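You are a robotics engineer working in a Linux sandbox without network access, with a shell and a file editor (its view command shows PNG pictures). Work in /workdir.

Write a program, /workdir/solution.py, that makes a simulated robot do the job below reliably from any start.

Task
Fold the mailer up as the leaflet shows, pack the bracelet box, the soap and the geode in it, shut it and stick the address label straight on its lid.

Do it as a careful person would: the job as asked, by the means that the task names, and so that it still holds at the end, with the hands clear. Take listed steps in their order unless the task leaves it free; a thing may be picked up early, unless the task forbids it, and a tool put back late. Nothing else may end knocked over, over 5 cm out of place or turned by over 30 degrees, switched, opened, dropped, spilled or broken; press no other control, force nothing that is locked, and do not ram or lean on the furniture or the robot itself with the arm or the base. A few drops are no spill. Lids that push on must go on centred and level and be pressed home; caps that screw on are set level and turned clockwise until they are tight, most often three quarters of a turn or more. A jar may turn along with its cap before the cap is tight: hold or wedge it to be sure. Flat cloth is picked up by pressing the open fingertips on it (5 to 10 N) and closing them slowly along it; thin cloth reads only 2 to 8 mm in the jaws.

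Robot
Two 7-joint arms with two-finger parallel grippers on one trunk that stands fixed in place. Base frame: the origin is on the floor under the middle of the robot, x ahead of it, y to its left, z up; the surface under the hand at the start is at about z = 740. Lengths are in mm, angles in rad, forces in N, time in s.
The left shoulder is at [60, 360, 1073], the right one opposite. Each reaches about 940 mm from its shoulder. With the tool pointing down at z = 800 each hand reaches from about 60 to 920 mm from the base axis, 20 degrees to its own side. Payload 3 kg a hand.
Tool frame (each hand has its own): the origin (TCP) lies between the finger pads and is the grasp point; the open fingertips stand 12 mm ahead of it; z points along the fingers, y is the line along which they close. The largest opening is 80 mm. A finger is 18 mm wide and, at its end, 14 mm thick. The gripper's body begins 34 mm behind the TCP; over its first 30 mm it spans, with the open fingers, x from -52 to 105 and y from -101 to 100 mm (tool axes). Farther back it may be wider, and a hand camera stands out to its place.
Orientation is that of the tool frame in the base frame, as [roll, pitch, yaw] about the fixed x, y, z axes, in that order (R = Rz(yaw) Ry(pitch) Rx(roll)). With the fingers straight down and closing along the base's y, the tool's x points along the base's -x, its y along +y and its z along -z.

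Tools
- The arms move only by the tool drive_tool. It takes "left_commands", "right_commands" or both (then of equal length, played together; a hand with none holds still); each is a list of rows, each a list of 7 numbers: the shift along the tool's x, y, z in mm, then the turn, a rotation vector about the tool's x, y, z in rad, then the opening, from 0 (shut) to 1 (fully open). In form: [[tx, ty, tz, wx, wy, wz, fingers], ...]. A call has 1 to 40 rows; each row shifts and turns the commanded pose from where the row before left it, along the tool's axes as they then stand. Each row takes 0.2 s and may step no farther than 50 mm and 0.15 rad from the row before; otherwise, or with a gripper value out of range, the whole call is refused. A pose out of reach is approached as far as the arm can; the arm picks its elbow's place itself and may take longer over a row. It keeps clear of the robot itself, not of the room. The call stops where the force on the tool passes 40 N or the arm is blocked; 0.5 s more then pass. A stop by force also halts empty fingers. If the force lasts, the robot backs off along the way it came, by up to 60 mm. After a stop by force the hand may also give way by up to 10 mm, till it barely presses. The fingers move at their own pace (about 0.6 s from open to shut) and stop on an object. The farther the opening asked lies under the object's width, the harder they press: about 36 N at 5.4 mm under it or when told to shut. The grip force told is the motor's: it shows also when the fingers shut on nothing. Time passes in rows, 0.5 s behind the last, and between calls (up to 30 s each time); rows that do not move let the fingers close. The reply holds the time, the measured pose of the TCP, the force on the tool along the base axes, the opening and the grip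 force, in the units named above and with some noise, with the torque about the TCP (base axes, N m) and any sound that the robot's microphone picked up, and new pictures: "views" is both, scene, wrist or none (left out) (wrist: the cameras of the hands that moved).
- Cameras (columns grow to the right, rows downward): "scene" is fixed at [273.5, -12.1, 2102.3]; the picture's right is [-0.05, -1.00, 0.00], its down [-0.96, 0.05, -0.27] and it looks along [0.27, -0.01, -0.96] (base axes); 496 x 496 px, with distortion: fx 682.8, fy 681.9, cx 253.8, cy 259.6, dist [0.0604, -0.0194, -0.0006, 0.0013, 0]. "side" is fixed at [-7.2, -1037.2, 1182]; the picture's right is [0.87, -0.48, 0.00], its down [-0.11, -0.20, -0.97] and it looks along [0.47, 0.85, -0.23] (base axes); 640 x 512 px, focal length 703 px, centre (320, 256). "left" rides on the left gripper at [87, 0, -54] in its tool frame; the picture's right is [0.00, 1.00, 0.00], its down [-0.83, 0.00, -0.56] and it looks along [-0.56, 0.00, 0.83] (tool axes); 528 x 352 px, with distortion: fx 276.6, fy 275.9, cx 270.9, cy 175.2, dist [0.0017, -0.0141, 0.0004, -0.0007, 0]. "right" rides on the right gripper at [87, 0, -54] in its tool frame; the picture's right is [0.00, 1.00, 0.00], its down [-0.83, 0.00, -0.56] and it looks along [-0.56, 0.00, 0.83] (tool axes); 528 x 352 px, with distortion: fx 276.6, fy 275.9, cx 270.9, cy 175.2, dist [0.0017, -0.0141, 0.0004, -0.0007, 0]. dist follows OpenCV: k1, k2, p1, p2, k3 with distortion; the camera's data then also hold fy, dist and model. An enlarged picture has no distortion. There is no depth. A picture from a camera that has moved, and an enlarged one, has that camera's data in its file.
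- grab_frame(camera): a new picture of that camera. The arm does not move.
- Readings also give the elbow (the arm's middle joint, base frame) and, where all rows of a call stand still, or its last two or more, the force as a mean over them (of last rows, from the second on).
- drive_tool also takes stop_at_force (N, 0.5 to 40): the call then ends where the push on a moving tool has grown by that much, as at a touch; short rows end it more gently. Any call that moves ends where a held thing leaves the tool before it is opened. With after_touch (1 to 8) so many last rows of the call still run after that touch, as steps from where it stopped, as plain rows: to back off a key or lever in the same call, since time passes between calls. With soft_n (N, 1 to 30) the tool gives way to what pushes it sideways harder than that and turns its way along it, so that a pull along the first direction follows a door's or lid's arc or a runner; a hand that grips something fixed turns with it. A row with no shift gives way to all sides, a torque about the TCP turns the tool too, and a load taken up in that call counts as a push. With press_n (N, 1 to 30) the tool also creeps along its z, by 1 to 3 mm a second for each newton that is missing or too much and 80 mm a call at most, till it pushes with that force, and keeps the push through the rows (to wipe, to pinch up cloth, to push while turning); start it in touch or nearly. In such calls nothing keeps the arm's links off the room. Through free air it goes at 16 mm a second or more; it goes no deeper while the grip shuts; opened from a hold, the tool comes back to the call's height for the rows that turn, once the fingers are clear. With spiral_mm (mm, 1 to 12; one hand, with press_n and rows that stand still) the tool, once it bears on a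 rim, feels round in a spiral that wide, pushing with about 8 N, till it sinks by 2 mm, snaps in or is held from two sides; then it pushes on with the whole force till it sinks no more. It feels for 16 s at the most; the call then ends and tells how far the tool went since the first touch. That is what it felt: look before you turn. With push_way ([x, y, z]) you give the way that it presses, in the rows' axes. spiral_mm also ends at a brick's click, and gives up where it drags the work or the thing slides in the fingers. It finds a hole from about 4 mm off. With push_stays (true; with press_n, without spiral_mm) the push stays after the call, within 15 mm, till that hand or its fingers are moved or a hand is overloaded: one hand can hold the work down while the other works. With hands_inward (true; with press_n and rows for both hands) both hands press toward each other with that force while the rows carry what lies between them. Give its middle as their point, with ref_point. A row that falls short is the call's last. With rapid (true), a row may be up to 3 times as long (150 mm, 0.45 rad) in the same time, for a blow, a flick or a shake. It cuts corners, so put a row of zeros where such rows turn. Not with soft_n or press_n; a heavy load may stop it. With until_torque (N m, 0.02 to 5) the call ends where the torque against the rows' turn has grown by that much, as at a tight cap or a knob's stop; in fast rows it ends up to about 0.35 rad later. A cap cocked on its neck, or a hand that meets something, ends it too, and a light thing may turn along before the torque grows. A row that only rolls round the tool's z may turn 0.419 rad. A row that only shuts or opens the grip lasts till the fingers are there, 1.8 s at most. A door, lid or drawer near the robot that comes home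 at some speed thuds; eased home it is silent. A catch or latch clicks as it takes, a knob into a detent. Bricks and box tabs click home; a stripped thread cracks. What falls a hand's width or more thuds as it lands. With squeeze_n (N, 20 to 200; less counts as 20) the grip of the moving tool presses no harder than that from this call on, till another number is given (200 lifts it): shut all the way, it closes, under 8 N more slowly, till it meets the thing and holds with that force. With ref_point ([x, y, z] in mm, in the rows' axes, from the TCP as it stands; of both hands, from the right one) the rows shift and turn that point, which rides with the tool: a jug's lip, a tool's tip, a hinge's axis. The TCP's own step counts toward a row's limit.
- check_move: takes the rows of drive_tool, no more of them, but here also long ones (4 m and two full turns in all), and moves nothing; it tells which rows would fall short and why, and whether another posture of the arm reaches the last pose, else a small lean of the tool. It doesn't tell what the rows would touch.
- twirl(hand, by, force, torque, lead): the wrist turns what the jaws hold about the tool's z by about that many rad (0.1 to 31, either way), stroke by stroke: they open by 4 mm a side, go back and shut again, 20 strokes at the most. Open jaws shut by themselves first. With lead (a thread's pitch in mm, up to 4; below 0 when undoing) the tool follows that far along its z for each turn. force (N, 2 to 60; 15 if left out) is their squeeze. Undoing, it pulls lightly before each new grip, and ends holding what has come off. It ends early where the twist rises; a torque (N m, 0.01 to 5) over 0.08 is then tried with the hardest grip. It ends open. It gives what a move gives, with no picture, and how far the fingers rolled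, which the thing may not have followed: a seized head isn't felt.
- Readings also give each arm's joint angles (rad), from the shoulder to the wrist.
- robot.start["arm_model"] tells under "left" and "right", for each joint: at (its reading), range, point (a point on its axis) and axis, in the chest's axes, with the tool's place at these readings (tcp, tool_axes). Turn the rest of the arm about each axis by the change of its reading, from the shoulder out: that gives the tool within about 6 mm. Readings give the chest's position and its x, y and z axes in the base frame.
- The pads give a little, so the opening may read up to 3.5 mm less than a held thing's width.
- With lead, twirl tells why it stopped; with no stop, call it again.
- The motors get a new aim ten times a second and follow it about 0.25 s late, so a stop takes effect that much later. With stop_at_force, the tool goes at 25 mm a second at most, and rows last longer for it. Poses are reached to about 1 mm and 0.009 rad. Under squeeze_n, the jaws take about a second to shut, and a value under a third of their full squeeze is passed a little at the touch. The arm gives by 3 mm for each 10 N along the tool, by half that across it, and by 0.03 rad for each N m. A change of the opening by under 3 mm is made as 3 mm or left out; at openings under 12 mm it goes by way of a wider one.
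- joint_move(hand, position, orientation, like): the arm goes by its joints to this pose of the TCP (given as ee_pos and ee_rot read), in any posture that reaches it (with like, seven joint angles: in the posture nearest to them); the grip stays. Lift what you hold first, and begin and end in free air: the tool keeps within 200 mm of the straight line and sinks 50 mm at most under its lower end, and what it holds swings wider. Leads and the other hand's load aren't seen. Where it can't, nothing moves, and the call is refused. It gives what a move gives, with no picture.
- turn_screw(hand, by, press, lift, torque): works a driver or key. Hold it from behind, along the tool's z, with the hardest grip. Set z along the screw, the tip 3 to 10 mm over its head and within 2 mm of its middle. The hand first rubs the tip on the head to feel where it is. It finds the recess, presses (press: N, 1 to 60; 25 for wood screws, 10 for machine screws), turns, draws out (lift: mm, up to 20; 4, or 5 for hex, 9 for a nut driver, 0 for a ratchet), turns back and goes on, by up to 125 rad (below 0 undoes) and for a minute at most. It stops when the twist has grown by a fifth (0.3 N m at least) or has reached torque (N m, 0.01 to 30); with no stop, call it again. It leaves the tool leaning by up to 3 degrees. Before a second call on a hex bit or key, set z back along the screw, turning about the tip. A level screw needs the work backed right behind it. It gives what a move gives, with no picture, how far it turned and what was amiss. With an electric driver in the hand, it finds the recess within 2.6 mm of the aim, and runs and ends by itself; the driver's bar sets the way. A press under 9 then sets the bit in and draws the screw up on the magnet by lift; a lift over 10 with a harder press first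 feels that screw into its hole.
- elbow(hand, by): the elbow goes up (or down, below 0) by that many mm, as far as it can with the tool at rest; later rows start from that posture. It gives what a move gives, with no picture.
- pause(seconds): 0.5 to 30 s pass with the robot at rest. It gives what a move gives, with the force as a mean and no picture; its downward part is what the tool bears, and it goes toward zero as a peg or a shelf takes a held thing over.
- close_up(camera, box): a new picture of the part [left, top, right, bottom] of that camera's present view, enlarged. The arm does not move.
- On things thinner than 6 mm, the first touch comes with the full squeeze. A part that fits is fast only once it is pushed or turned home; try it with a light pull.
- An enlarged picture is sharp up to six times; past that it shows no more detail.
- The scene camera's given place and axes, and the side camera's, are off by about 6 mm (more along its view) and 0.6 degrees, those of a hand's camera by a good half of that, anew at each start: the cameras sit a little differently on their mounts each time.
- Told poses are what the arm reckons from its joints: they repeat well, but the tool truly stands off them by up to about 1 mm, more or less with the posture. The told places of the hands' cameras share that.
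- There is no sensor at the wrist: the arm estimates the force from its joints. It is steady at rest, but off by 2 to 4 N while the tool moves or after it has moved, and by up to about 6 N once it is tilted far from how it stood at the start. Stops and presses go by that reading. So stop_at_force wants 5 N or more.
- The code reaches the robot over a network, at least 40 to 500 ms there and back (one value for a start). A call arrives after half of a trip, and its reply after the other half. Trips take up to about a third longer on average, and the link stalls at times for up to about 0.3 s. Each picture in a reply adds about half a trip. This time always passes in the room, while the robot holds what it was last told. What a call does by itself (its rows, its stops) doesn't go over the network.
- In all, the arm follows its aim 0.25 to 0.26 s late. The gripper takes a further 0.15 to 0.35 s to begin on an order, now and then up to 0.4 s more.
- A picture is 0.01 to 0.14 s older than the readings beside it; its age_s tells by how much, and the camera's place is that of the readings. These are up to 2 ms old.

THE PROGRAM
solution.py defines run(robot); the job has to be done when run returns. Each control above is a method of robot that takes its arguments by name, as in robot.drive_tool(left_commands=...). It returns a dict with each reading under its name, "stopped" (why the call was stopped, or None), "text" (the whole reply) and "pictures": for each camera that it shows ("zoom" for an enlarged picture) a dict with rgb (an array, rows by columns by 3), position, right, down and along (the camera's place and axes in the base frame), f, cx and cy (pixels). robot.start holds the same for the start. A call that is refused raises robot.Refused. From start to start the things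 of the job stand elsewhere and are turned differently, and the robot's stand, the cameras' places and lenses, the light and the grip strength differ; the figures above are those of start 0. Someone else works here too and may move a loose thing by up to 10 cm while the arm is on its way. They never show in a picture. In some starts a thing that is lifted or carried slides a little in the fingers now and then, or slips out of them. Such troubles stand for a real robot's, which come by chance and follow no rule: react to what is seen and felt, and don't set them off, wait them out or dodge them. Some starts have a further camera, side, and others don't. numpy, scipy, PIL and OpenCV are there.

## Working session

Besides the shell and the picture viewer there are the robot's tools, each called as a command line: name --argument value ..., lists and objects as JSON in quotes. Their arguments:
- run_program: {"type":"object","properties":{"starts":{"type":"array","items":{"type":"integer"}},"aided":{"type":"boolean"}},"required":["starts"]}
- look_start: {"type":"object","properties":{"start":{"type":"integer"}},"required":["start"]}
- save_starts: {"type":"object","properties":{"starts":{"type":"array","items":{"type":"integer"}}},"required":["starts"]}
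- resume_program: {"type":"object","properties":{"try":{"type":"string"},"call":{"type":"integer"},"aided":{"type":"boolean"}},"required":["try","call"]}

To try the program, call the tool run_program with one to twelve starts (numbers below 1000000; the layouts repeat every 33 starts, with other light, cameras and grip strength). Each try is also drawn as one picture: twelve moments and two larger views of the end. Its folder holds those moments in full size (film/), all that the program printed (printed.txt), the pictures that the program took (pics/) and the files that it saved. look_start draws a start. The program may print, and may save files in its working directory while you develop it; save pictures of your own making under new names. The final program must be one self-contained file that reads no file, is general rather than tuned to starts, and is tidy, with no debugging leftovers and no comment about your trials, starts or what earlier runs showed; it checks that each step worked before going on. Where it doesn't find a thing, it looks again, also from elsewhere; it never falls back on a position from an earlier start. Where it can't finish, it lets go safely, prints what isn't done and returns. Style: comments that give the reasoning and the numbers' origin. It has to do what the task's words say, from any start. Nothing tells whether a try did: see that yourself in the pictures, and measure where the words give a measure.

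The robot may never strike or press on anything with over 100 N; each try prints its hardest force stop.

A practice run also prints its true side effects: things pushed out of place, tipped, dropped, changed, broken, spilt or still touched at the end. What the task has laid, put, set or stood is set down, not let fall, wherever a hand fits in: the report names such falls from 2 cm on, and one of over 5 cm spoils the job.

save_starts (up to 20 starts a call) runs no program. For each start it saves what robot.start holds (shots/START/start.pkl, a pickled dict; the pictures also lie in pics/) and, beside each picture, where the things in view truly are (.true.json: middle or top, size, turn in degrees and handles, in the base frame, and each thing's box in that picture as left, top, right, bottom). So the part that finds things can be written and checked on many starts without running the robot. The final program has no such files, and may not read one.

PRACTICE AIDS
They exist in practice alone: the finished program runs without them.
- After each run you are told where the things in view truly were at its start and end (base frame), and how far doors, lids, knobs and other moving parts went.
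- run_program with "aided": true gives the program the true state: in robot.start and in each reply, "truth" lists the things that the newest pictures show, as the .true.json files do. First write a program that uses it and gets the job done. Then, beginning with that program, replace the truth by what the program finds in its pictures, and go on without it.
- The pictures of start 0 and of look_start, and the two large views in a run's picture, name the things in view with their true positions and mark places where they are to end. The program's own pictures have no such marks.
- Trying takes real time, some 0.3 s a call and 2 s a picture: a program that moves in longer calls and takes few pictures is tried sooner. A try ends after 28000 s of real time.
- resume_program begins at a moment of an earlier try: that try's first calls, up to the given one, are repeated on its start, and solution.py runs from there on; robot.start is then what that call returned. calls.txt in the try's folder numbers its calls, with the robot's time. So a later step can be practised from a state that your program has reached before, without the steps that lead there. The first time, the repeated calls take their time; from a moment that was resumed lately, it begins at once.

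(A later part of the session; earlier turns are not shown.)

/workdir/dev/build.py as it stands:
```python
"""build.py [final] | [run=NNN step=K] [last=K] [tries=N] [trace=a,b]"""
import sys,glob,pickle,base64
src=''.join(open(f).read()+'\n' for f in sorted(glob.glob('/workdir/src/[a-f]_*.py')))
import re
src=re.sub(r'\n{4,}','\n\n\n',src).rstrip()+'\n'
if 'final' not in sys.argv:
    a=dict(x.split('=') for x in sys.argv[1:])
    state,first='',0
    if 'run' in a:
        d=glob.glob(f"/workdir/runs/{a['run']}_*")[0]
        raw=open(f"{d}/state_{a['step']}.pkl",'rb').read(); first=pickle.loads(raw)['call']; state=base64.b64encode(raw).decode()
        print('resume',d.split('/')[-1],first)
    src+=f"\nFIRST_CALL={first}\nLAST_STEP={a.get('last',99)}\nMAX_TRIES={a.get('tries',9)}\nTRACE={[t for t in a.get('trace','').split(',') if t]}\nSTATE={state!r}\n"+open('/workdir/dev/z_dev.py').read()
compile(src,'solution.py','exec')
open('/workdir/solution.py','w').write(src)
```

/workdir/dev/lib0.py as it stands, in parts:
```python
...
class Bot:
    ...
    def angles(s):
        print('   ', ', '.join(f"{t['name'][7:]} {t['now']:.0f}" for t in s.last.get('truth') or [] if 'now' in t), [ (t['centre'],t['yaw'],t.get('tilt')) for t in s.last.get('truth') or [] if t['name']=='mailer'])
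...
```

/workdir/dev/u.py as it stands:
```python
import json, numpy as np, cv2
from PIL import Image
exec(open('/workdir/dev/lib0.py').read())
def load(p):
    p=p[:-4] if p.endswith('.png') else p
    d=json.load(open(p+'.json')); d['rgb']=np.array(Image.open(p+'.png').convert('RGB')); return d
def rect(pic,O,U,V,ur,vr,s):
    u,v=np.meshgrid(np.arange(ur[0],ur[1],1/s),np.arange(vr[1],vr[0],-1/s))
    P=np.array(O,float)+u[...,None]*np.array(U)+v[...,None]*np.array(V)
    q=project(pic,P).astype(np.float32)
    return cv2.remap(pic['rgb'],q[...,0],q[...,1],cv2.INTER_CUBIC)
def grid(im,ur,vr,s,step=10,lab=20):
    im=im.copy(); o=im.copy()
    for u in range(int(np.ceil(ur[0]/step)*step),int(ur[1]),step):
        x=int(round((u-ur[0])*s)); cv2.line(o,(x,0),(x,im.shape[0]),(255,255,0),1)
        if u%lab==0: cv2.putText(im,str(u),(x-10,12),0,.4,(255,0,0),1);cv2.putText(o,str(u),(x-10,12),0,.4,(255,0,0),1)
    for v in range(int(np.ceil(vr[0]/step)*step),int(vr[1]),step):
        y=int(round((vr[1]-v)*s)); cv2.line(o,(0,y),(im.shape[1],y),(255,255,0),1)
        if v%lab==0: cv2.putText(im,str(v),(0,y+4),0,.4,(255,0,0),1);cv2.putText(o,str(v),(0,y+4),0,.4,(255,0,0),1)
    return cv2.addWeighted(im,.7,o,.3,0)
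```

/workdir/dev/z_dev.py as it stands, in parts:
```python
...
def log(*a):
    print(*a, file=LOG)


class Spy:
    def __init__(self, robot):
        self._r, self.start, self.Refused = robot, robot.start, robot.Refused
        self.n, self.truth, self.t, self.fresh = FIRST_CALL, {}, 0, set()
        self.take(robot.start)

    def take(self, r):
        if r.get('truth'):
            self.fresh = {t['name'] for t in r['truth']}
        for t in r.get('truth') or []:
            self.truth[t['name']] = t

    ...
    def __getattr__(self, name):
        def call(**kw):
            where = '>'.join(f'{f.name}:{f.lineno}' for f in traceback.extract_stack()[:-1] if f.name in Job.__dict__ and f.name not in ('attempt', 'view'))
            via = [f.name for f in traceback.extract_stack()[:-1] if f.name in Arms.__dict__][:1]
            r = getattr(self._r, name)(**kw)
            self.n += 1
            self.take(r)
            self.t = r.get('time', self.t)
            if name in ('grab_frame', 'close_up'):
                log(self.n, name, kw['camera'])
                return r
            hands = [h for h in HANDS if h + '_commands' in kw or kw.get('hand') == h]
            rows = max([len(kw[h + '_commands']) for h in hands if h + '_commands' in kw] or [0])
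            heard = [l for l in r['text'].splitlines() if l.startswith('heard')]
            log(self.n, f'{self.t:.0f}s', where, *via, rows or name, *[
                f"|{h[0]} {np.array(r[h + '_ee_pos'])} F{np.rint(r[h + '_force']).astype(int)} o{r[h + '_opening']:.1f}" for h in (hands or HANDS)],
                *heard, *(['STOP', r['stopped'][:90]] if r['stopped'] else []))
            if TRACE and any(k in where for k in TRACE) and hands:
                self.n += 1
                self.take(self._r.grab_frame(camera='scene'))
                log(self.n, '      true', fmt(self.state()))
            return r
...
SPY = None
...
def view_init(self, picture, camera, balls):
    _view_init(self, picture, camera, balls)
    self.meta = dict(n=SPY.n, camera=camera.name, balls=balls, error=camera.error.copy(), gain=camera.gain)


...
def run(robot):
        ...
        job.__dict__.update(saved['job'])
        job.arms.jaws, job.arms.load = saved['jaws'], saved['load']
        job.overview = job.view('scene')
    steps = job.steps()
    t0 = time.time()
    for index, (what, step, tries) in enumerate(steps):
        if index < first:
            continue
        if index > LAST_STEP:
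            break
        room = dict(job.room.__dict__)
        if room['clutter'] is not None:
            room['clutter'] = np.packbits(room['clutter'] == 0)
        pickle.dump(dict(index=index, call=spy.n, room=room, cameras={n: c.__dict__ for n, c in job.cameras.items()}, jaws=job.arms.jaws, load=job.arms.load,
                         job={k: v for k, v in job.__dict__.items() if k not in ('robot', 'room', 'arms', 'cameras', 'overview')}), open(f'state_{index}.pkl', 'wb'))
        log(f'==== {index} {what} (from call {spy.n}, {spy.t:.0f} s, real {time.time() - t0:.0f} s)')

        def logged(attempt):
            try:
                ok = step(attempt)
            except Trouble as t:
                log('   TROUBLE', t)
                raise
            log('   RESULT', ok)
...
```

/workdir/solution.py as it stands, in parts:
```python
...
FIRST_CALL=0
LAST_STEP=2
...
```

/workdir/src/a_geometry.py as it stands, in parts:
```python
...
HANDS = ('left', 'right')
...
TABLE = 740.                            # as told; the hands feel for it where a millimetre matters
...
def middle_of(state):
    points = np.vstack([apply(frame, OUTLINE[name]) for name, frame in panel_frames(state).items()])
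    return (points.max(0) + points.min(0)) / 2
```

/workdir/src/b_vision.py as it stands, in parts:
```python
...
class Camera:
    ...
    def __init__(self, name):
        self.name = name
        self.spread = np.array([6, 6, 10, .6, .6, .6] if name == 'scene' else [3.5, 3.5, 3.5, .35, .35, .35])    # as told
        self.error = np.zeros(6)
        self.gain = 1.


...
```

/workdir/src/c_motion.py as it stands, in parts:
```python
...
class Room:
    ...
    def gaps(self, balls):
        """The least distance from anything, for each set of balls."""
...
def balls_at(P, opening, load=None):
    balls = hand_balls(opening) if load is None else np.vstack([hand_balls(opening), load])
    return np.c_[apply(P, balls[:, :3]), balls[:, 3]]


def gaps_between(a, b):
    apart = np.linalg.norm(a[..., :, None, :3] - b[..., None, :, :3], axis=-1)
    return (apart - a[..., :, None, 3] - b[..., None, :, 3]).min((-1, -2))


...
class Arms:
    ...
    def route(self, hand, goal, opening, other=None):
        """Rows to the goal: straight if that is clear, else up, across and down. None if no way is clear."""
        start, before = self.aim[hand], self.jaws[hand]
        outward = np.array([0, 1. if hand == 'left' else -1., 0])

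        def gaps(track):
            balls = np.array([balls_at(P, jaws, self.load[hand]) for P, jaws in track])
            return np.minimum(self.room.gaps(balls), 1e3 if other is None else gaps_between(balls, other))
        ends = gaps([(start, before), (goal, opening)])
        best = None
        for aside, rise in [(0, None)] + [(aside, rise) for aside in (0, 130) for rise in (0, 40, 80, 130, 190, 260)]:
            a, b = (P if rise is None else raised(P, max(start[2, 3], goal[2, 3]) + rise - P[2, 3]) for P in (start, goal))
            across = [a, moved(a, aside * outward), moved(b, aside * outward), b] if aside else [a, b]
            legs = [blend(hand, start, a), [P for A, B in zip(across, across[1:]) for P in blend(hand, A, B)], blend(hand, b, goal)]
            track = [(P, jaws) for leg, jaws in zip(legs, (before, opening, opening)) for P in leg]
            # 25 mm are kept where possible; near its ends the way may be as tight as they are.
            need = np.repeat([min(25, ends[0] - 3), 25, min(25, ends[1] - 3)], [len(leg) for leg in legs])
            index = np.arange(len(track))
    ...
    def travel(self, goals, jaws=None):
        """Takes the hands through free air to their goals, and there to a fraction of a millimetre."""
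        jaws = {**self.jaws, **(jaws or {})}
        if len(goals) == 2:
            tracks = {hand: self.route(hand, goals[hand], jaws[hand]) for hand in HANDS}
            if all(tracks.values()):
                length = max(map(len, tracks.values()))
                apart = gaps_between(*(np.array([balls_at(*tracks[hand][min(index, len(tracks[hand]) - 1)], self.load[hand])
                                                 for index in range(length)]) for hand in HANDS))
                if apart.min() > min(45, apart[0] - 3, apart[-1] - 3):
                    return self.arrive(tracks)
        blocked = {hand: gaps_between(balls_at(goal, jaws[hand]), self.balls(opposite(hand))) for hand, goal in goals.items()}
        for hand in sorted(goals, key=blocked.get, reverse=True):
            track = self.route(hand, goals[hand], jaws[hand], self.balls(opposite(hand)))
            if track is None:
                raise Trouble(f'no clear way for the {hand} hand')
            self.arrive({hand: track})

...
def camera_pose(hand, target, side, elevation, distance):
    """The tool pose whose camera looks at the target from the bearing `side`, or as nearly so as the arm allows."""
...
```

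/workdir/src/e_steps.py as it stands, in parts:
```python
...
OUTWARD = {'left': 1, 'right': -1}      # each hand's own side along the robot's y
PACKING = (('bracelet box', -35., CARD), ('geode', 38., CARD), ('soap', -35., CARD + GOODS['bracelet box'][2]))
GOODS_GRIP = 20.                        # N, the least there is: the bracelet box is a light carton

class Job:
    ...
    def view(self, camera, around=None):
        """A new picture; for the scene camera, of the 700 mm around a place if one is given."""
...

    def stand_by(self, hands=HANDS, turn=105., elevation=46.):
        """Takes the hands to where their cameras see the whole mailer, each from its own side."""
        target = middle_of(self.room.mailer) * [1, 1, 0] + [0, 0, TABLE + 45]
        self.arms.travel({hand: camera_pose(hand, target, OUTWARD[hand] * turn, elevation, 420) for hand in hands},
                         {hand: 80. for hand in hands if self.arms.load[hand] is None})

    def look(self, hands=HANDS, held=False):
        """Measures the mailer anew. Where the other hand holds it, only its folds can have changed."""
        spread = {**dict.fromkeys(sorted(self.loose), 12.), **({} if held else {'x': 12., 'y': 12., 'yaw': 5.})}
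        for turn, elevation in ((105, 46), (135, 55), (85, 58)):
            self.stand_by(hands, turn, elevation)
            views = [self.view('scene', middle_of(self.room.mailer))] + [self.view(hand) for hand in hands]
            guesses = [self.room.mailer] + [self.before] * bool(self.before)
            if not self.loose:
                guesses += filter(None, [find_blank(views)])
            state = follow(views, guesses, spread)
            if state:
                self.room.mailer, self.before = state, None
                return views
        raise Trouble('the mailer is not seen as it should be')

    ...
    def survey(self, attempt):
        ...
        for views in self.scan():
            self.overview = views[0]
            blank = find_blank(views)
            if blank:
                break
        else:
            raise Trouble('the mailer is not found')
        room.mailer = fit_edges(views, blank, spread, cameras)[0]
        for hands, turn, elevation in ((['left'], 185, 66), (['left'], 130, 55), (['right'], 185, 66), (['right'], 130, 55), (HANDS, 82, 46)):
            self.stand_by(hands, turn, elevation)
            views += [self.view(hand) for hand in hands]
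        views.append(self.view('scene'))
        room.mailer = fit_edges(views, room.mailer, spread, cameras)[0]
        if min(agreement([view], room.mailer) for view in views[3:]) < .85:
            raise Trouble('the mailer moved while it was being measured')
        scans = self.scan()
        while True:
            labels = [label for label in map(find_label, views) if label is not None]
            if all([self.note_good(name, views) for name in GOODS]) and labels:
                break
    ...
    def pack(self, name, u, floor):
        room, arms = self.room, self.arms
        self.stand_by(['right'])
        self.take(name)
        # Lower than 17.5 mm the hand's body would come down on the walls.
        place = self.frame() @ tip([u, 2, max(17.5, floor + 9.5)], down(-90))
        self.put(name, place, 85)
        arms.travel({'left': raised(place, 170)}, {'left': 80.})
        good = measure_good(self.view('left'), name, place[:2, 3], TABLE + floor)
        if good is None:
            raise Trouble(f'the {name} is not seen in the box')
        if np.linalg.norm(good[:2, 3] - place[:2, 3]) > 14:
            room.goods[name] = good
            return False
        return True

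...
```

View /workdir/runs/062_start6/film.png

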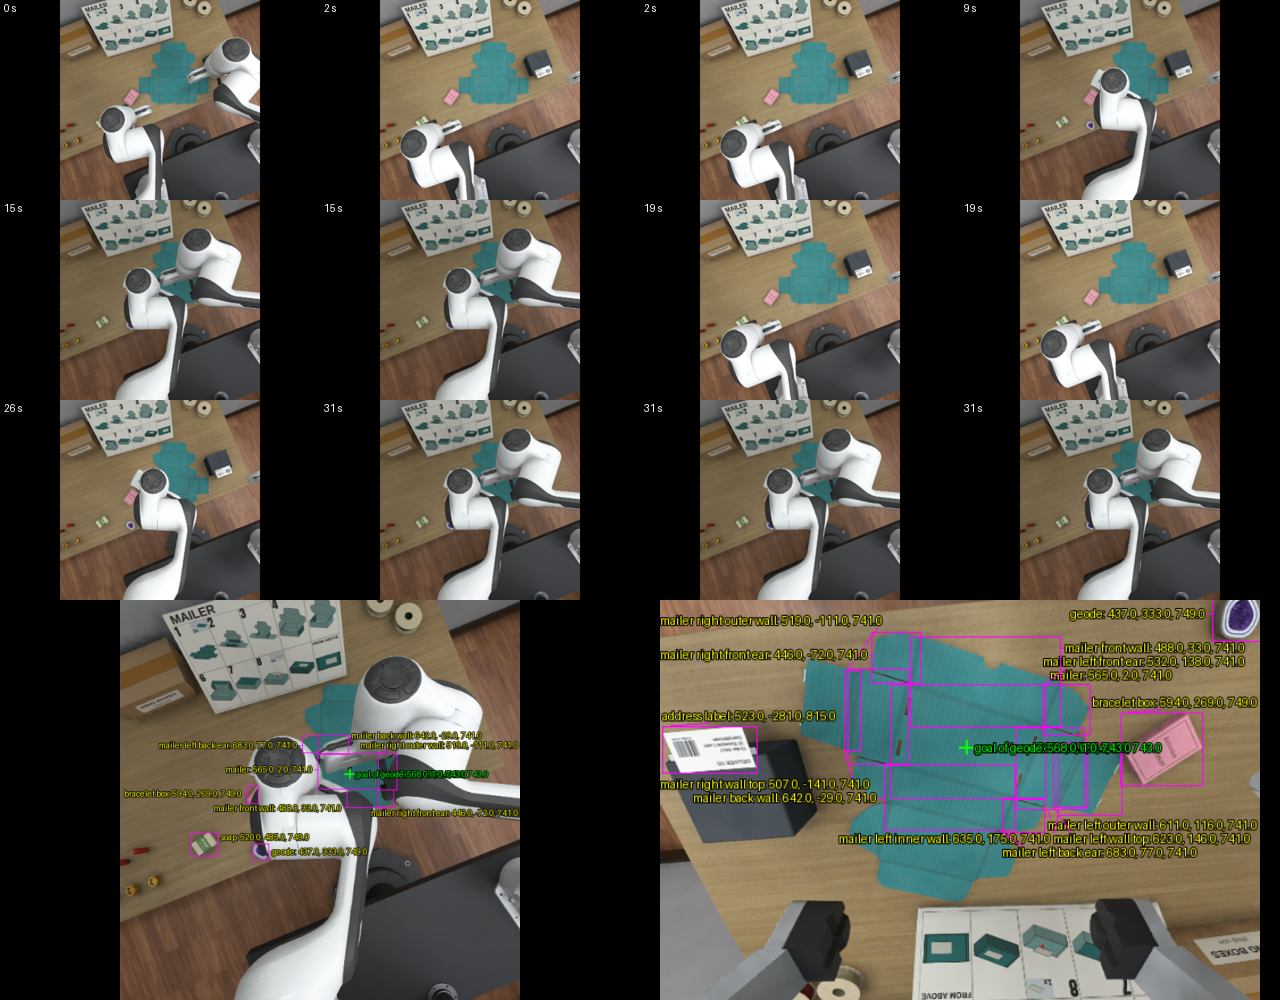

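```bash
cd /workdir && cat runs/062_start6/calls.txt | head -22 | tr '\n' ';' && python3 - <<'EOF'
p='src/c_motion.py'; s=open(p).read()
s=s.replace("""        ends = gaps([(start, before), (goal, opening)])
""","""        if other is not None and gaps_between(balls_at(goal, opening), other) < 3:
            return None
        ends = gaps([(start, before), (goal, opening)])
""")
s=s.replace("if apart.min() > min(45, apart[0] - 3, apart[-1] - 3):","if apart[-1] > 3 and apart.min() > min(45, apart[0] - 3, apart[-1] - 3):")
open(p,'w').write(s)
p='src/e_steps.py'; s=open(p).read()
old=s[s.index("    def stand_by("):s.index("    def look(")]
new='''    def stand_by(self, **angles):
        """Takes hands to where their cameras see the whole mailer: (turn from straight behind it, elevation) for each."""
        target = middle_of(self.room.mailer) * [1, 1, 0] + [0, 0, TABLE + 45]
        self.arms.travel({hand: camera_pose(hand, target, OUTWARD[hand] * turn, elevation, 420) for hand, (turn, elevation) in angles.items()},
                         {hand: 80. for hand in angles if self.arms.load[hand] is None})

'''
s=s.replace(old,new)
s=s.replace("""        for turn, elevation in ((105, 46), (135, 55), (85, 58)):
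            self.stand_by(hands, turn, elevation)
""","""        for angles in (SIDE_VIEW, (125, 52), (85, 56)):
            self.stand_by(**dict.fromkeys(hands, angles))
""")
s=s.replace("""        for hands, turn, elevation in ((['left'], 185, 66), (['left'], 130, 55), (['right'], 185, 66), (['right'], 130, 55), (HANDS, 82, 46)):
            self.stand_by(hands, turn, elevation)
            views += [self.view(hand) for hand in hands]
""","""        for left, right in (((180, 66), (80, 40)), ((125, 50), (125, 50)), ((80, 40), (180, 66)), (SIDE_VIEW, SIDE_VIEW)):
            self.stand_by(left=left, right=right)
            views += [self.view(hand) for hand in HANDS]
""")
s=s.replace("self.stand_by(['right'])","self.stand_by(right=SIDE_VIEW)")
s=s.replace("GOODS_GRIP = 20.","SIDE_VIEW = (105, 46)\nGOODS_GRIP = 20.")
open(p,'w').write(s)
p='dev/z_dev.py'; s=open(p).read()
s=s.replace("self.n, self.truth, self.t, self.fresh = FIRST_CALL, {}, 0, set()","self.n, self.truth, self.t, self.fresh, self.pics = FIRST_CALL, {}, 0, set(), 0")
s=s.replace("""                log(self.n, name, kw['camera'])
""","""                self.pics += 1
                log(self.n, name, kw['camera'], 'pic', self.pics)
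""")
s=s.replace("""                self.n += 1
                self.take(self._r.grab""","""                self.n += 1
                self.pics += 1
                self.take(self._r.grab""")
s=s.replace("dict(n=SPY.n, camera","dict(n=SPY.n, pic=SPY.pics, camera")
open(p,'w').write(s)
EOF
python3 dev/build.py last=2 tries=2
```

```text
1 2.2 s drive_tool;2 2.3 s grab_frame;3 2.5 s grab_frame;4 2.6 s grab_frame;5 6.1 s drive_tool;6 6.2 s grab_frame;7 9.1 s drive_tool;8 9.2 s grab_frame;9 14.8 s drive_tool;10 15.8 s pause;11 18.7 s drive_tool;12 18.8 s grab_frame;13 18.9 s grab_frame;14 19.1 s grab_frame;15 22.6 s drive_tool;16 22.7 s grab_frame;17 25.6 s drive_tool;18 25.7 s grab_frame;19 30.1 s drive_tool;20 31.2 s pause;
```

run_program --starts '[6]' --aided true

```text
start 6: the program ran to its end; ended at 152 s after 82 calls; force stops 0; side effects: none; picture: runs/063_start6/film.png
truly, at the start (base frame, mm): mailer middle [565.0, 2.0, 741.0], turned -112.0 degrees; bracelet box middle [594.0, 269.0, 749.0], turned 32.0 degrees; mailer inside top [568.0, 1.0, 743.0], turned -112.0 degrees; soap middle [520.0, 485.0, 749.0], turned -167.0 degrees; geode middle [437.0, 333.0, 749.0], turned -65.0 degrees; address label middle [523.0, -281.0, 815.0], turned -91.0 degrees; mailer right outer wall middle [519.0, -111.0, 741.0], turned to -0.0 degrees (shut 90.0, open 0.0); mailer right wall top middle [507.0, -141.0, 741.0], turned to 0.0 degrees (shut 90.0, open 0.0); mailer right inner wall middle [495.0, -171.0, 741.0], turned to 0.0 degrees (shut 90.0, open 0.0); mailer left front ear middle [532.0, 138.0, 741.0], turned to -0.0 degrees (shut 90.0, open 0.0); mailer right back ear middle [598.0, -134.0, 741.0], turned to 0.0 degrees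 (shut 90.0, open 0.0); mailer right front ear middle [446.0, -72.0, 741.0], turned to -0.0 degrees (shut 90.0, open 0.0); label feeder middle [583.0, -283.0, 777.0], turned -91.0 degrees; mailer left inner wall middle [635.0, 175.0, 741.0], turned to 0.0 degrees (shut 90.0, open 0.0); mailer back wall middle [642.0, -29.0, 741.0], turned to -0.0 degrees (shut 90.0, open 0.0); mailer front wall middle [488.0, 33.0, 741.0], turned to 0.0 degrees (shut 90.0, open 0.0)
truly, at the end (base frame, mm): mailer middle [525.0, 89.0, 742.0], turned 0.0 degrees; bracelet box middle [783.0, 390.0, 749.0], turned 90.0 degrees; mailer inside top [525.0, 93.0, 743.0], turned 0.0 degrees; soap middle [597.0, 540.0, 749.0], turned -89.0 degrees; geode middle [661.0, 435.0, 749.0], turned -105.0 degrees; address label middle [523.0, -281.0, 815.0], turned -91.0 degrees; mailer front wall middle [525.0, 6.0, 742.0], turned to -0.0 degrees (shut 90.0, open 0.0); mailer tuck flap middle [525.0, 331.0, 742.0], turned to -0.0 degrees (shut 90.0, open 0.0); mailer left front ear middle [411.0, 7.0, 742.0], turned to 1.4 degrees (shut 90.0, open 0.0); mailer left lid wing middle [422.0, 254.0, 742.0], turned to 0.0 degrees (shut 90.0, open 0.0); mailer lid middle [525.0, 253.0, 742.0], turned to 0.1 degrees (shut 90.0, open 0.0); mailer left outer wall middle [402.0, 89.0, 742.0], turned to 0.1 degrees (shut 90.0, open 0.0); mailer left wall top middle [370.0, 89.0, 742.0], turned to 0.0 degrees (shut 90.0, open 0.0); mailer right front ear middle [638.0, 7.0, 742.0], turned to 0.1 degrees (shut 90.0, open 0.0); mailer left inner wall middle [338.0, 89.0, 742.0], turned to -0.0 degrees (shut 90.0, open 0.0); mailer right lid wing middle [628.0, 254.0, 742.0], turned to 0.0 degrees (shut 90.0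, open 0.0)
truly, parts that move: mailer right outer wall turns from 90 (shut) to 0 (open) degrees: -0 at the start, -0 to -0 on the way, 0 at the end; mailer right wall top turns from 90 (shut) to 0 (open) degrees: 0 at the start, 0 to 0 on the way, 0 at the end; mailer right inner wall turns from 90 (shut) to 0 (open) degrees: 0 at the start, 0 to 0 on the way, 0 at the end; mailer left front ear turns from 90 (shut) to 0 (open) degrees: -0 at the start, -0 to 1.4 on the way, 1.4 at the end; mailer right back ear turns from 90 (shut) to 0 (open) degrees: 0 at the start, 0 to 0 on the way, 0 at the end; mailer right front ear turns from 90 (shut) to 0 (open) degrees: -0 at the start, -0 to 0.1 on the way, 0.1 at the end; mailer left inner wall turns from 90 (shut) to 0 (open) degrees: 0 at the start, 0 to 0 on the way, -0 at the end; mailer back wall turns from 90 (shut) to 0 (open) degrees: -0 at the start, -0 to 0.2 on the way, 0 at the end
82 calls, 152 s, real 138 s
```

```bash
cd /workdir && grep -v -E "grab_frame|close_up" runs/063_start6/log.txt | cut -c1-420
```

```text
==== 0 find the things (from call 0, 0 s, real 0 s)
1 2s survey:1129>scan:1114 travel 8 |l [ 430.4  329.2 1072.2] F[1 0 0] o80.0 |r [ 429.8 -329.9 1072.3] F[0 2 2] o80.0
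5 7s survey:1138>stand_by:1093 travel 17 |l [ 531.1    5.3 1099.8] F[ 1 -1  1] o80.0 |r [ 664.8 -215.9 1026.4] F[0 1 2] o80.0
8 10s survey:1138>stand_by:1093 travel 11 |l [ 523.3  150.2 1062.3] F[ 0 -2 -1] o80.0 |r [ 524.  -141.2 1062.7] F[2 1 2] o80.0
11 13s survey:1138>stand_by:1093 travel 11 |l [ 664.3  223.8 1027.6] F[1 0 0] o80.0 |r [ 531.2    5.  1099.9] F[0 0 0] o80.0
14 17s survey:1138>stand_by:1093 travel 14 |l [ 574.9  194.3 1048.6] F[0 0 0] o80.0 |r [ 574.5 -186.5 1049.3] F[0 3 0] o80.0
   GOOD bracelet box None ([594.0, 269.0, 749.0], 32.0, 0)
   GOOD soap (array([519.4, 483.5]), 13) ([520.0, 485.0, 749.0], -167.0, 0)
   GOOD geode None ([437.0, 333.0, 749.0], -65.0, 0)
   RESULT True
   SURVEY x=565 y=2 yaw=-112 edge 400.0 {'x': np.float64(525.0), 'y': 90.0, 'yaw': 0.0} {'x': np.float64(475.0), 'y': 170.0, 'yaw': -90.0} {'scene': array([ 1. ,  0.6,  4.5, -0.5,  0.3, -0. ]), 'left': array([-2.4, -1.1, 10.9,  0.2, -0. ,  0. ]), 'right': array([-1.8, -2.1,  3.6,  0. ,  0.2,  0.3])}
    {'bracelet box': (array([592.4, 267.4]), 32, [594.0, 269.0, 749.0], 32.0), 'soap': (array([519.4, 483.5]), 13, [520.0, 485.0, 749.0], -167.0), 'geode': (array([436.7, 329.9]), 0, [437.0, 333.0, 749.0], -65.0)} [ 524. -282.  815.] 0.0 {'name': 'address label', 'centre': [523.0, -281.0, 815.0], 'size': [88.0, 46.0, 0.0], 'yaw': -91.0, 'tilt': 0, 'foot_top_z': [815.0, 816.0]}
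==== 1 clear the ground (from call 17, 17 s, real 15 s)
18 24s clear_ground:1246>park:1230>take:1193 travel 12 |l [518.1 483.3 860.7] F[ 0 -2  0] o80.0
   GOOD soap (array([520.9, 482.1]), 11) ([520.0, 485.0, 749.0], -167.0, 0)
20 26s clear_ground:1246>park:1230>take:1205 travel 6 |l [520.5 482.2 796.6] F[1 1 0] o65.9
21 28s clear_ground:1246>park:1230>take:1206 move 6 |l [521.6 482.1 761.1] F[1 0 0] o65.9
22 30s clear_ground:1246>park:1230>take:1207 grip 1 |l [521.6 482.6 761.3] F[1 0 0] o43.5
23 31s clear_ground:1246>park:1230>take:1212 move 5 |l [521.4 482.8 811.3] F[ 0  0 -2] o43.5
24 39s clear_ground:1246>park:1233>put:1218 travel 34 |l [600.8 540.8 810.6] F[-1  0 -1] o43.5
25 40s clear_ground:1246>park:1233>put:1221 move 5 |l [599.9 539.9 770.9] F[-1 -1  1] o43.5
26 42s clear_ground:1246>park:1233>put:1222 move 3 |l [599.7 540.1 762.6] F[0 0 0] o43.5
27 43s clear_ground:1246>park:1233>put:1224 grip 1 |l [599.6 540.1 762.5] F[0 0 1] o52.4
28 44s clear_ground:1246>park:1233>put:1225 move 5 |l [599.5 539.7 812.3] F[ 0  0 -1] o52.4
29 49s clear_ground:1246>park:1230>take:1193 travel 22 |l [436.3 329.1 860.5] F[ 0  1 -1] o79.4
   GOOD geode (array([435.7, 332.7]), -76) ([437.0, 333.0, 749.0], -65.0, 0)
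31 53s clear_ground:1246>park:1230>take:1193 travel 16 |l [436.3 333.  860.6] F[ 1 -1 -1] o79.4
   GOOD geode (array([435.2, 334.2]), -50) ([437.0, 333.0, 749.0], -65.0, 0)
33 55s clear_ground:1246>park:1230>take:1193 travel 5 |l [434.7 333.9 890.5] F[ 0 -2 -1] o79.4
   GOOD geode (array([437.4, 332.4]), -50) ([437.0, 333.0, 749.0], -65.0, 0)
35 57s clear_ground:1246>park:1230>take:1205 travel 6 |l [437.5 332.9 796.6] F[0 1 0] o69.5
36 59s clear_ground:1246>park:1230>take:1206 move 6 |l [437.4 332.  761.3] F[ 0 -1  2] o69.5
37 61s clear_ground:1246>park:1230>take:1207 grip 1 |l [437.7 331.8 761.2] F[ 0 -1  2] o47.3
38 62s clear_ground:1246>park:1230>take:1212 move 5 |l [436.9 332.1 811.2] F[ 0 -1 -2] o47.3
39 68s clear_ground:1246>park:1233>put:1218 travel 23 |l [659.9 435.6 810. ] F[-1  0  0] o47.3
40 69s clear_ground:1246>park:1233>put:1221 move 5 |l [660.4 433.8 770.9] F[-1  1  0] o47.3
41 70s clear_ground:1246>park:1233>put:1222 move 3 |l [660.7 434.2 762.8] F[-1  1  0] o47.3
42 72s clear_ground:1246>park:1233>put:1224 grip 1 |l [660.2 434.2 762.6] F[-1  1  0] o56.2
43 73s clear_ground:1246>park:1233>put:1225 move 5 |l [659.8 434.6 812.7] F[ 1  0 -1] o56.2
44 77s clear_ground:1246>park:1230>take:1193 travel 16 |l [592.1 266.9 861.1] F[2 2 0] o80.0
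   GOOD bracelet box (array([595.2, 266.3]), 32) ([594.0, 269.0, 749.0], 32.0, 0)
46 79s clear_ground:1246>park:1230>take:1205 travel 6 |l [595.5 266.5 796.1] F[0 1 1] o80.0
47 81s clear_ground:1246>park:1230>take:1206 move 6 |l [595.7 265.9 761. ] F[1 1 1] o80.0
48 83s clear_ground:1246>park:1230>take:1207 grip 1 |l [595.6 265.9 761. ] F[1 1 1] o54.3
49 85s clear_ground:1246>park:1230>take:1212 move 5 |l [595.2 266.2 810.7] F[ 1  1 -1] o54.3
50 90s clear_ground:1246>park:1233>put:1218 travel 26 |l [784.8 390.6 812.1] F[ 0 -1  0] o54.3
51 92s clear_ground:1246>park:1233>put:1221 move 5 |l [785.8 389.9 770.8] F[0 0 1] o54.1
52 93s clear_ground:1246>park:1233>put:1222 move 3 |l [786.  389.9 767. ] F[-2 -1  9] o54.1
53 95s clear_ground:1246>park:1233>put:1224 grip 1 |l [786.  389.9 767. ] F[0 0 0] o63.3
54 96s clear_ground:1246>park:1233>put:1225 move 5 |l [785.2 389.8 811.5] F[ 0  0 -1] o63.3
55 100s clear_ground:1247>look:1100>stand_by:1093 travel 17 |l [ 577.7  191.1 1049.2] F[ 1  0 -1] o80.0 |r [ 577.5 -188.1 1048.3] F[1 1 0] o80.0
   LOOK x=565 y=2 yaw=-112  [0.2s 1.00]
   RESULT True
==== 2 slide the blank into place (from call 58, 100 s, real 82 s)
59 108s slide_blank:1280 travel 20 |l [552.6 182.5 779.4] F[0 0 0] o0.0 |r [453.8 -68.9 782.2] F[0 2 2] o80.0
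60 109s slide_blank:1281 feel 3 |l [553.4 181.3 757.4] F[0 0 1] o0.0 |r [452.2 -70.7 760.1] F[2 0 2] o80.0
61 110s slide_blank:1281 feel 5 |l [553.6 181.8 752. ] F[0 1 6] o0.0 |r [452.1 -70.9 754.6] F[0 1 6] o80.0
62 111s slide_blank:1288 move 1 |l [553.5 181.8 752. ] F[ 0 -1  2] o0.0 |r [451.7 -71.1 755.6] F[2 2 1] o80.0
63 113s slide_blank:1289 move 4 |l [549.8 173.4 752.8] F[3 6 1] o0.0 |r [455.2 -61.4 754.6] F[ 0 -5  1] o80.0
64 118s slide_blank:1292 move 24 |l [417.3 103.3 752.5] F[-2  5  0] o0.0 |r [595.6 -76.2 754.9] F[ 1 -4  4] o80.0
65 119s slide_blank:1293 move 3 |l [411.4 109.  753. ] F[2 0 0] o0.0 |r [599.9 -80.3 754.9] F[-3  4  4] o79.6
66 121s slide_blank:1294 move 3 |l [411.3 109.4 780.2] F[1 0 0] o0.0 |r [600.9 -81.5 782.2] F[ 0  1 -2] o80.0
67 126s slide_blank:1295>look:1100>stand_by:1093 travel 25 |l [ 553.4  266.3 1049.1] F[ 1 -1 -2] o79.4 |r [ 554.7 -114.7 1049.2] F[1 2 1] o80.0
   LOOK x=580 y=49 yaw=-45  [0.2s 1.00]
71 133s slide_blank:1280 travel 24 |l [767.7 274.1 780.6] F[0 0 1] o0.0 |r [502.5  12.3 783.2] F[-1  1  1] o80.0
72 134s slide_blank:1281 feel 3 |l [767.3 272.8 757.4] F[1 1 2] o0.0 |r [502.8  12.6 759.5] F[0 2 2] o80.0
73 136s slide_blank:1281 feel 5 |l [767.3 272.8 752.2] F[-2  0  7] o0.0 |r [502.9  12.7 754.8] F[2 3 8] o79.8
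74 136s slide_blank:1288 move 1 |l [767.3 272.7 752.2] F[1 0 1] o0.0 |r [502.6  12.5 755. ] F[0 1 3] o80.0
75 138s slide_blank:1289 move 4 |l [761.1 266.9 753.8] F[ 6  6 -2] o0.0 |r [509.7  18.3 754.6] F[-5 -4  5] o80.0
76 145s slide_blank:1292 move 33 |l [496.7 369.4 753. ] F[2 9 0] o0.0 |r [498.3  16.1 754.4] F[ 1 -9  2] o80.0
77 146s slide_blank:1293 move 3 |l [497.1 376.7 752.8] F[ 0 -2  0] o0.0 |r [497.4  11.2 755.3] F[ 0  3 -1] o80.0
78 148s slide_blank:1294 move 3 |l [496.8 376.2 780.3] F[ 0  0 -1] o0.0 |r [497.1  10.7 782.8] F[0 1 0] o80.0
79 152s slide_blank:1295>look:1100>stand_by:1093 travel 17 |l [ 473.3  355.2 1049.4] F[ 2  0 -1] o80.0 |r [ 474.7  -22.  1048.2] F[0 2 0] o80.0
   LOOK x=525 y=89 yaw=0  [0.2s 1.00]
   RESULT True
```

```bash
cd /workdir && python3 - <<'EOF'
p='src/e_steps.py'; s=open(p).read()
old=s[s.index("    def stand_by("):s.index("    def look(")]
new='''    def stand_by(self, **places):
        """Takes hands to where their cameras see the mailer: bearing on the hand's own side, elevation, distance."""
        target = middle_of(self.room.mailer) * [1, 1, 0] + [0, 0, TABLE + 45]
        self.arms.travel({hand: camera_pose(hand, target, OUTWARD[hand] * turn, *rest) for hand, (turn, *rest) in places.items()},
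                         {hand: 80. for hand in places if self.arms.load[hand] is None})

'''
s=s.replace(old,new)
s=s.replace("""        for angles in (SIDE_VIEW, (125, 52), (85, 56)):
            self.stand_by(**dict.fromkeys(hands, angles))
""","""        for place in (SIDE_VIEW, (125, 52, 420), (85, 56, 420)):
            self.stand_by(**dict.fromkeys(hands, place))
""")
s=s.replace("""        for left, right in (((180, 66), (80, 40)), ((125, 50), (125, 50)), ((80, 40), (180, 66)), (SIDE_VIEW, SIDE_VIEW)):
""","""        far, aside, near, behind = (90, 38, 470), (70, 45, 430), (140, 58, 230), (180, 66, 420)
        for left, right in ((behind, far), (near, aside), (far, behind), (aside, near), (SIDE_VIEW, SIDE_VIEW)):
""")
s=s.replace("SIDE_VIEW = (105, 46)","SIDE_VIEW = (105, 46, 420)")
open(p,'w').write(s)
p='src/b_vision.py'; s=open(p).read()
s=s.replace("[3.5, 3.5, 3.5, .35, .35, .35]","[3.5, 3.5, 6, .35, .35, .35]")
open(p,'w').write(s)
p='dev/z_dev.py'; s=open(p).read()
s=s.replace("""        if index > LAST_STEP:
            break
        room =""","""        room =""")
s=s.replace("""        log(f'==== {index}""","""        if index > LAST_STEP:
            break
        log(f'==== {index}""")
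open(p,'w').write(s)
EOF
cat > dev/lg.sh <<'EOF'
#!/bin/bash
# lg.sh RUN [STEP]: summary of a run's log, or all calls of one step
f=$(ls -d /workdir/runs/$1_*)/log.txt
if [ -z "$2" ]; then grep -E "^====|LOOK|TROUBLE|RESULT False|STOP|SURVEY|heard" $f | sed -E 's/np.float64//g; s/the force on the tool passed its limit//' | cut -c1-${W:-230}
else awk -v s="$2" '/^====/{p=($2==s)} p' $f | grep -v -E "grab_frame|close_up" | sed -E 's/ +/ /g; s/\[ /[/g' | cut -c1-${W:-230}; fi
EOF
chmod +x dev/lg.sh; python3 dev/build.py tries=2
```

```text
(no output)
```

run_program --starts '[6]' --aided true

```text
start 6: the program ran to its end; ended at 183 s after 101 calls; force stops 0; side effects: none; picture: runs/064_start6/film.png
truly, at the start (base frame, mm): mailer middle [565.0, 2.0, 741.0], turned -112.0 degrees; bracelet box middle [594.0, 269.0, 749.0], turned 32.0 degrees; mailer inside top [568.0, 1.0, 743.0], turned -112.0 degrees; soap middle [520.0, 485.0, 749.0], turned -167.0 degrees; geode middle [437.0, 333.0, 749.0], turned -65.0 degrees; address label middle [523.0, -281.0, 815.0], turned -91.0 degrees; mailer right outer wall middle [519.0, -111.0, 741.0], turned to -0.0 degrees (shut 90.0, open 0.0); mailer right wall top middle [507.0, -141.0, 741.0], turned to 0.0 degrees (shut 90.0, open 0.0); mailer right inner wall middle [495.0, -171.0, 741.0], turned to 0.0 degrees (shut 90.0, open 0.0); mailer left front ear middle [532.0, 138.0, 741.0], turned to -0.0 degrees (shut 90.0, open 0.0); mailer right back ear middle [598.0, -134.0, 741.0], turned to 0.0 degrees (shut 90.0, open 0.0); mailer right front ear middle [446.0, -72.0, 741.0], turned to -0.0 degrees (shut 90.0, open 0.0); label feeder middle [583.0, -283.0, 777.0], turned -91.0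 degrees; mailer left inner wall middle [635.0, 175.0, 741.0], turned to 0.0 degrees (shut 90.0, open 0.0); mailer back wall middle [642.0, -29.0, 741.0], turned to -0.0 degrees (shut 90.0, open 0.0); mailer front wall middle [488.0, 33.0, 741.0], turned to 0.0 degrees (shut 90.0, open 0.0)
truly, at the end (base frame, mm): mailer middle [524.0, 92.0, 741.0], turned 0.0 degrees; bracelet box middle [783.0, 389.0, 749.0], turned 90.0 degrees; mailer inside top [524.0, 96.0, 743.0], turned 0.0 degrees; soap middle [597.0, 540.0, 749.0], turned -90.0 degrees; geode middle [661.0, 435.0, 749.0], turned -91.0 degrees; address label middle [523.0, -281.0, 815.0], turned -91.0 degrees; mailer tuck flap middle [524.0, 334.0, 742.0], turned to -0.0 degrees (shut 90.0, open 0.0); mailer front wall middle [524.0, 9.0, 742.0], turned to 0.0 degrees (shut 90.0, open 0.0); mailer left front ear middle [411.0, 10.0, 742.0], turned to 1.4 degrees (shut 90.0, open 0.0); mailer lid middle [524.0, 256.0, 742.0], turned to 0.0 degrees (shut 90.0, open 0.0); mailer left lid wing middle [421.0, 257.0, 742.0], turned to 0.0 degrees (shut 90.0, open 0.0); mailer left outer wall middle [402.0, 92.0, 742.0], turned to 0.1 degrees (shut 90.0, open 0.0); mailer left wall top middle [369.0, 92.0, 742.0], turned to 0.0 degrees (shut 90.0, open 0.0); mailer right front ear middle [638.0, 10.0, 742.0], turned to 0.1 degrees (shut 90.0, open 0.0); mailer left inner wall middle [338.0, 92.0, 742.0], turned to -0.0 degrees (shut 90.0, open 0.0); mailer right lid wing middle [628.0, 257.0, 742.0], turned to 0.0 degrees (shut 90.0, open 0.0)
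truly, parts that move: mailer right outer wall turns from 90 (shut) to 0 (open) degrees: -0 at the start, -0 to -0 on the way, 0 at the end; mailer right wall top turns from 90 (shut) to 0 (open) degrees: 0 at the start, 0 to 0 on the way, 0 at the end; mailer right inner wall turns from 90 (shut) to 0 (open) degrees: 0 at the start, 0 to 0 on the way, 0 at the end; mailer left front ear turns from 90 (shut) to 0 (open) degrees: -0 at the start, -0 to 1.4 on the way, 1.4 at the end; mailer right back ear turns from 90 (shut) to 0 (open) degrees: 0 at the start, 0 to 0 on the way, 0 at the end; mailer right front ear turns from 90 (shut) to 0 (open) degrees: -0 at the start, -0 to 0.1 on the way, 0.1 at the end; mailer left inner wall turns from 90 (shut) to 0 (open) degrees: 0 at the start, 0 to 0 on the way, -0 at the end; mailer back wall turns from 90 (shut) to 0 (open) degrees: -0 at the start, -0 to 0.1 on the way, -0 at the end
fold the front wall: the right hand did not reach its place
fold the front wall: the right hand did not reach its place
FAILED at 3 fold the front wall
101 calls, 182 s, real 177 s
```

```bash
cd /workdir && W=400 dev/lg.sh 064 | grep -E "SURVEY"; grep GOOD runs/064_start6/log.txt | cut -c1-120; dev/lg.sh 064 3; grep -n "def " dev/geo.py
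```

```text
   SURVEY x=565 y=2 yaw=-112 edge 400.0 {'x': (525.0), 'y': 90.0, 'yaw': 0.0} {'x': (475.0), 'y': 170.0, 'yaw': -90.0} {'scene': array([ 1. ,  0.5,  4.6, -0.5,  0.3, -0. ]), 'left': array([-2.3, -1.3, 10.8,  0.1, -0.1,  0. ]), 'right': array([-1.3, -2.4,  3.4,  0. ,  0.1,  0.3])}
   GOOD bracelet box None ([594.0, 269.0, 749.0], 32.0, 0)
   GOOD soap (array([520. , 483.5]), 13) ([520.0, 485.0, 749.0], -167.0, 0)
   GOOD geode None ([437.0, 333.0, 749.0], -65.0, 0)
   GOOD soap (array([520.5, 482.1]), 13) ([520.0, 485.0, 749.0], -167.0, 0)
   GOOD geode (array([435.2, 334.2]), -64) ([437.0, 333.0, 749.0], -65.0, 0)
   GOOD bracelet box (array([595.5, 266.1]), 33) ([594.0, 269.0, 749.0], 32.0, 0)
==== 3 fold the front wall (from call 81, 146 s, real 148 s)
82 150s fold_front:1333>hold:1303 travel 15 |l [526. 116.7 784.6] F[2 1 2] o80.0
83 151s fold_front:1333>hold:1304 land 3 |l [524.5 114.5 762.5] F[2 0 1] o80.0
84 154s fold_front:1333>hold:1304 land 11 |l [524.8 115.1 757. ] F[-7 1 29] o80.0
85 156s fold_front:1335>lift_edge:1317 travel 20 |r [507.1 -31.4 931.6] F[0 2 1] o0.0
 TROUBLE the right hand did not reach its place
86 157s recover:1740 withdraw pause |l [524.8 115.1 757. ] F[-7 1 29] o80.0 |r [507. -31.5 931.7] F[0 2 1] o0.0
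87 160s recover:1740 withdraw 11 |l [525.1 130.2 797.4] F[1 0 -2] o80.0
88 164s recover:1742>look:1100>stand_by:1093 travel 14 |l [475. 358. 1048.9] F[-1 0 -1] o80.0 |r [473.3 -23.2 1049.4] F[1 1 1] o79.4
 LOOK x=525 y=90 yaw=-0 [0.2s 1.00]
92 168s fold_front:1333>hold:1303 travel 15 |l [524. 115.3 785.6] F[1 1 1] o80.0
93 169s fold_front:1333>hold:1304 land 3 |l [525.1 117.1 761.4] F[0 0 -1] o80.0
94 172s fold_front:1333>hold:1304 land 11 |l [525.5 117.5 757.1] F[-6 2 28] o80.0
95 174s fold_front:1335>lift_edge:1317 travel 20 |r [507.9 -31.3 924.8] F[0 1 1] o0.0
 TROUBLE the right hand did not reach its place
96 175s recover:1740 withdraw pause |l [525.6 117.5 757. ] F[-6 4 30] o80.0 |r [507.8 -31.5 925. ] F[0 1 1] o0.0
97 178s recover:1740 withdraw 11 |l [524.7 132.5 797.1] F[1 2 -3] o80.0
98 182s recover:1742>look:1100>stand_by:1093 travel 14 |l [474.1 358. 1049. ] F[0 1 0] o80.0 |r [473.6 -21.6 1049.2] F[1 3 0] o79.6
 LOOK x=524 y=92 yaw=0 [0.2s 1.00]
5:def panels():
21:def frames(A):
28:def ap(M,p): return np.asarray(p,float)@M[:3,:3].T+M[:3,3]
29:def _fill(q,st=3):
35:def hand_boxes(o):
43:def sdbox(M,h,p):
46:def sdcap(a,b,r,p):
48:def hand_sd(H,o,p):
52:def hand_pts(H,o):
59:def clear(H,o,A,skip=(),lim=8,table=True):
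69:def hh(H1,o1,H2,o2):
72:def fk(h,q):
78:def ik(h,H,q=None,n=150):
87:def draw(A,hands,views=((0,2),(1,2),(0,1)),s=1.0,size=(520,380),c=(0,40,110)):
```

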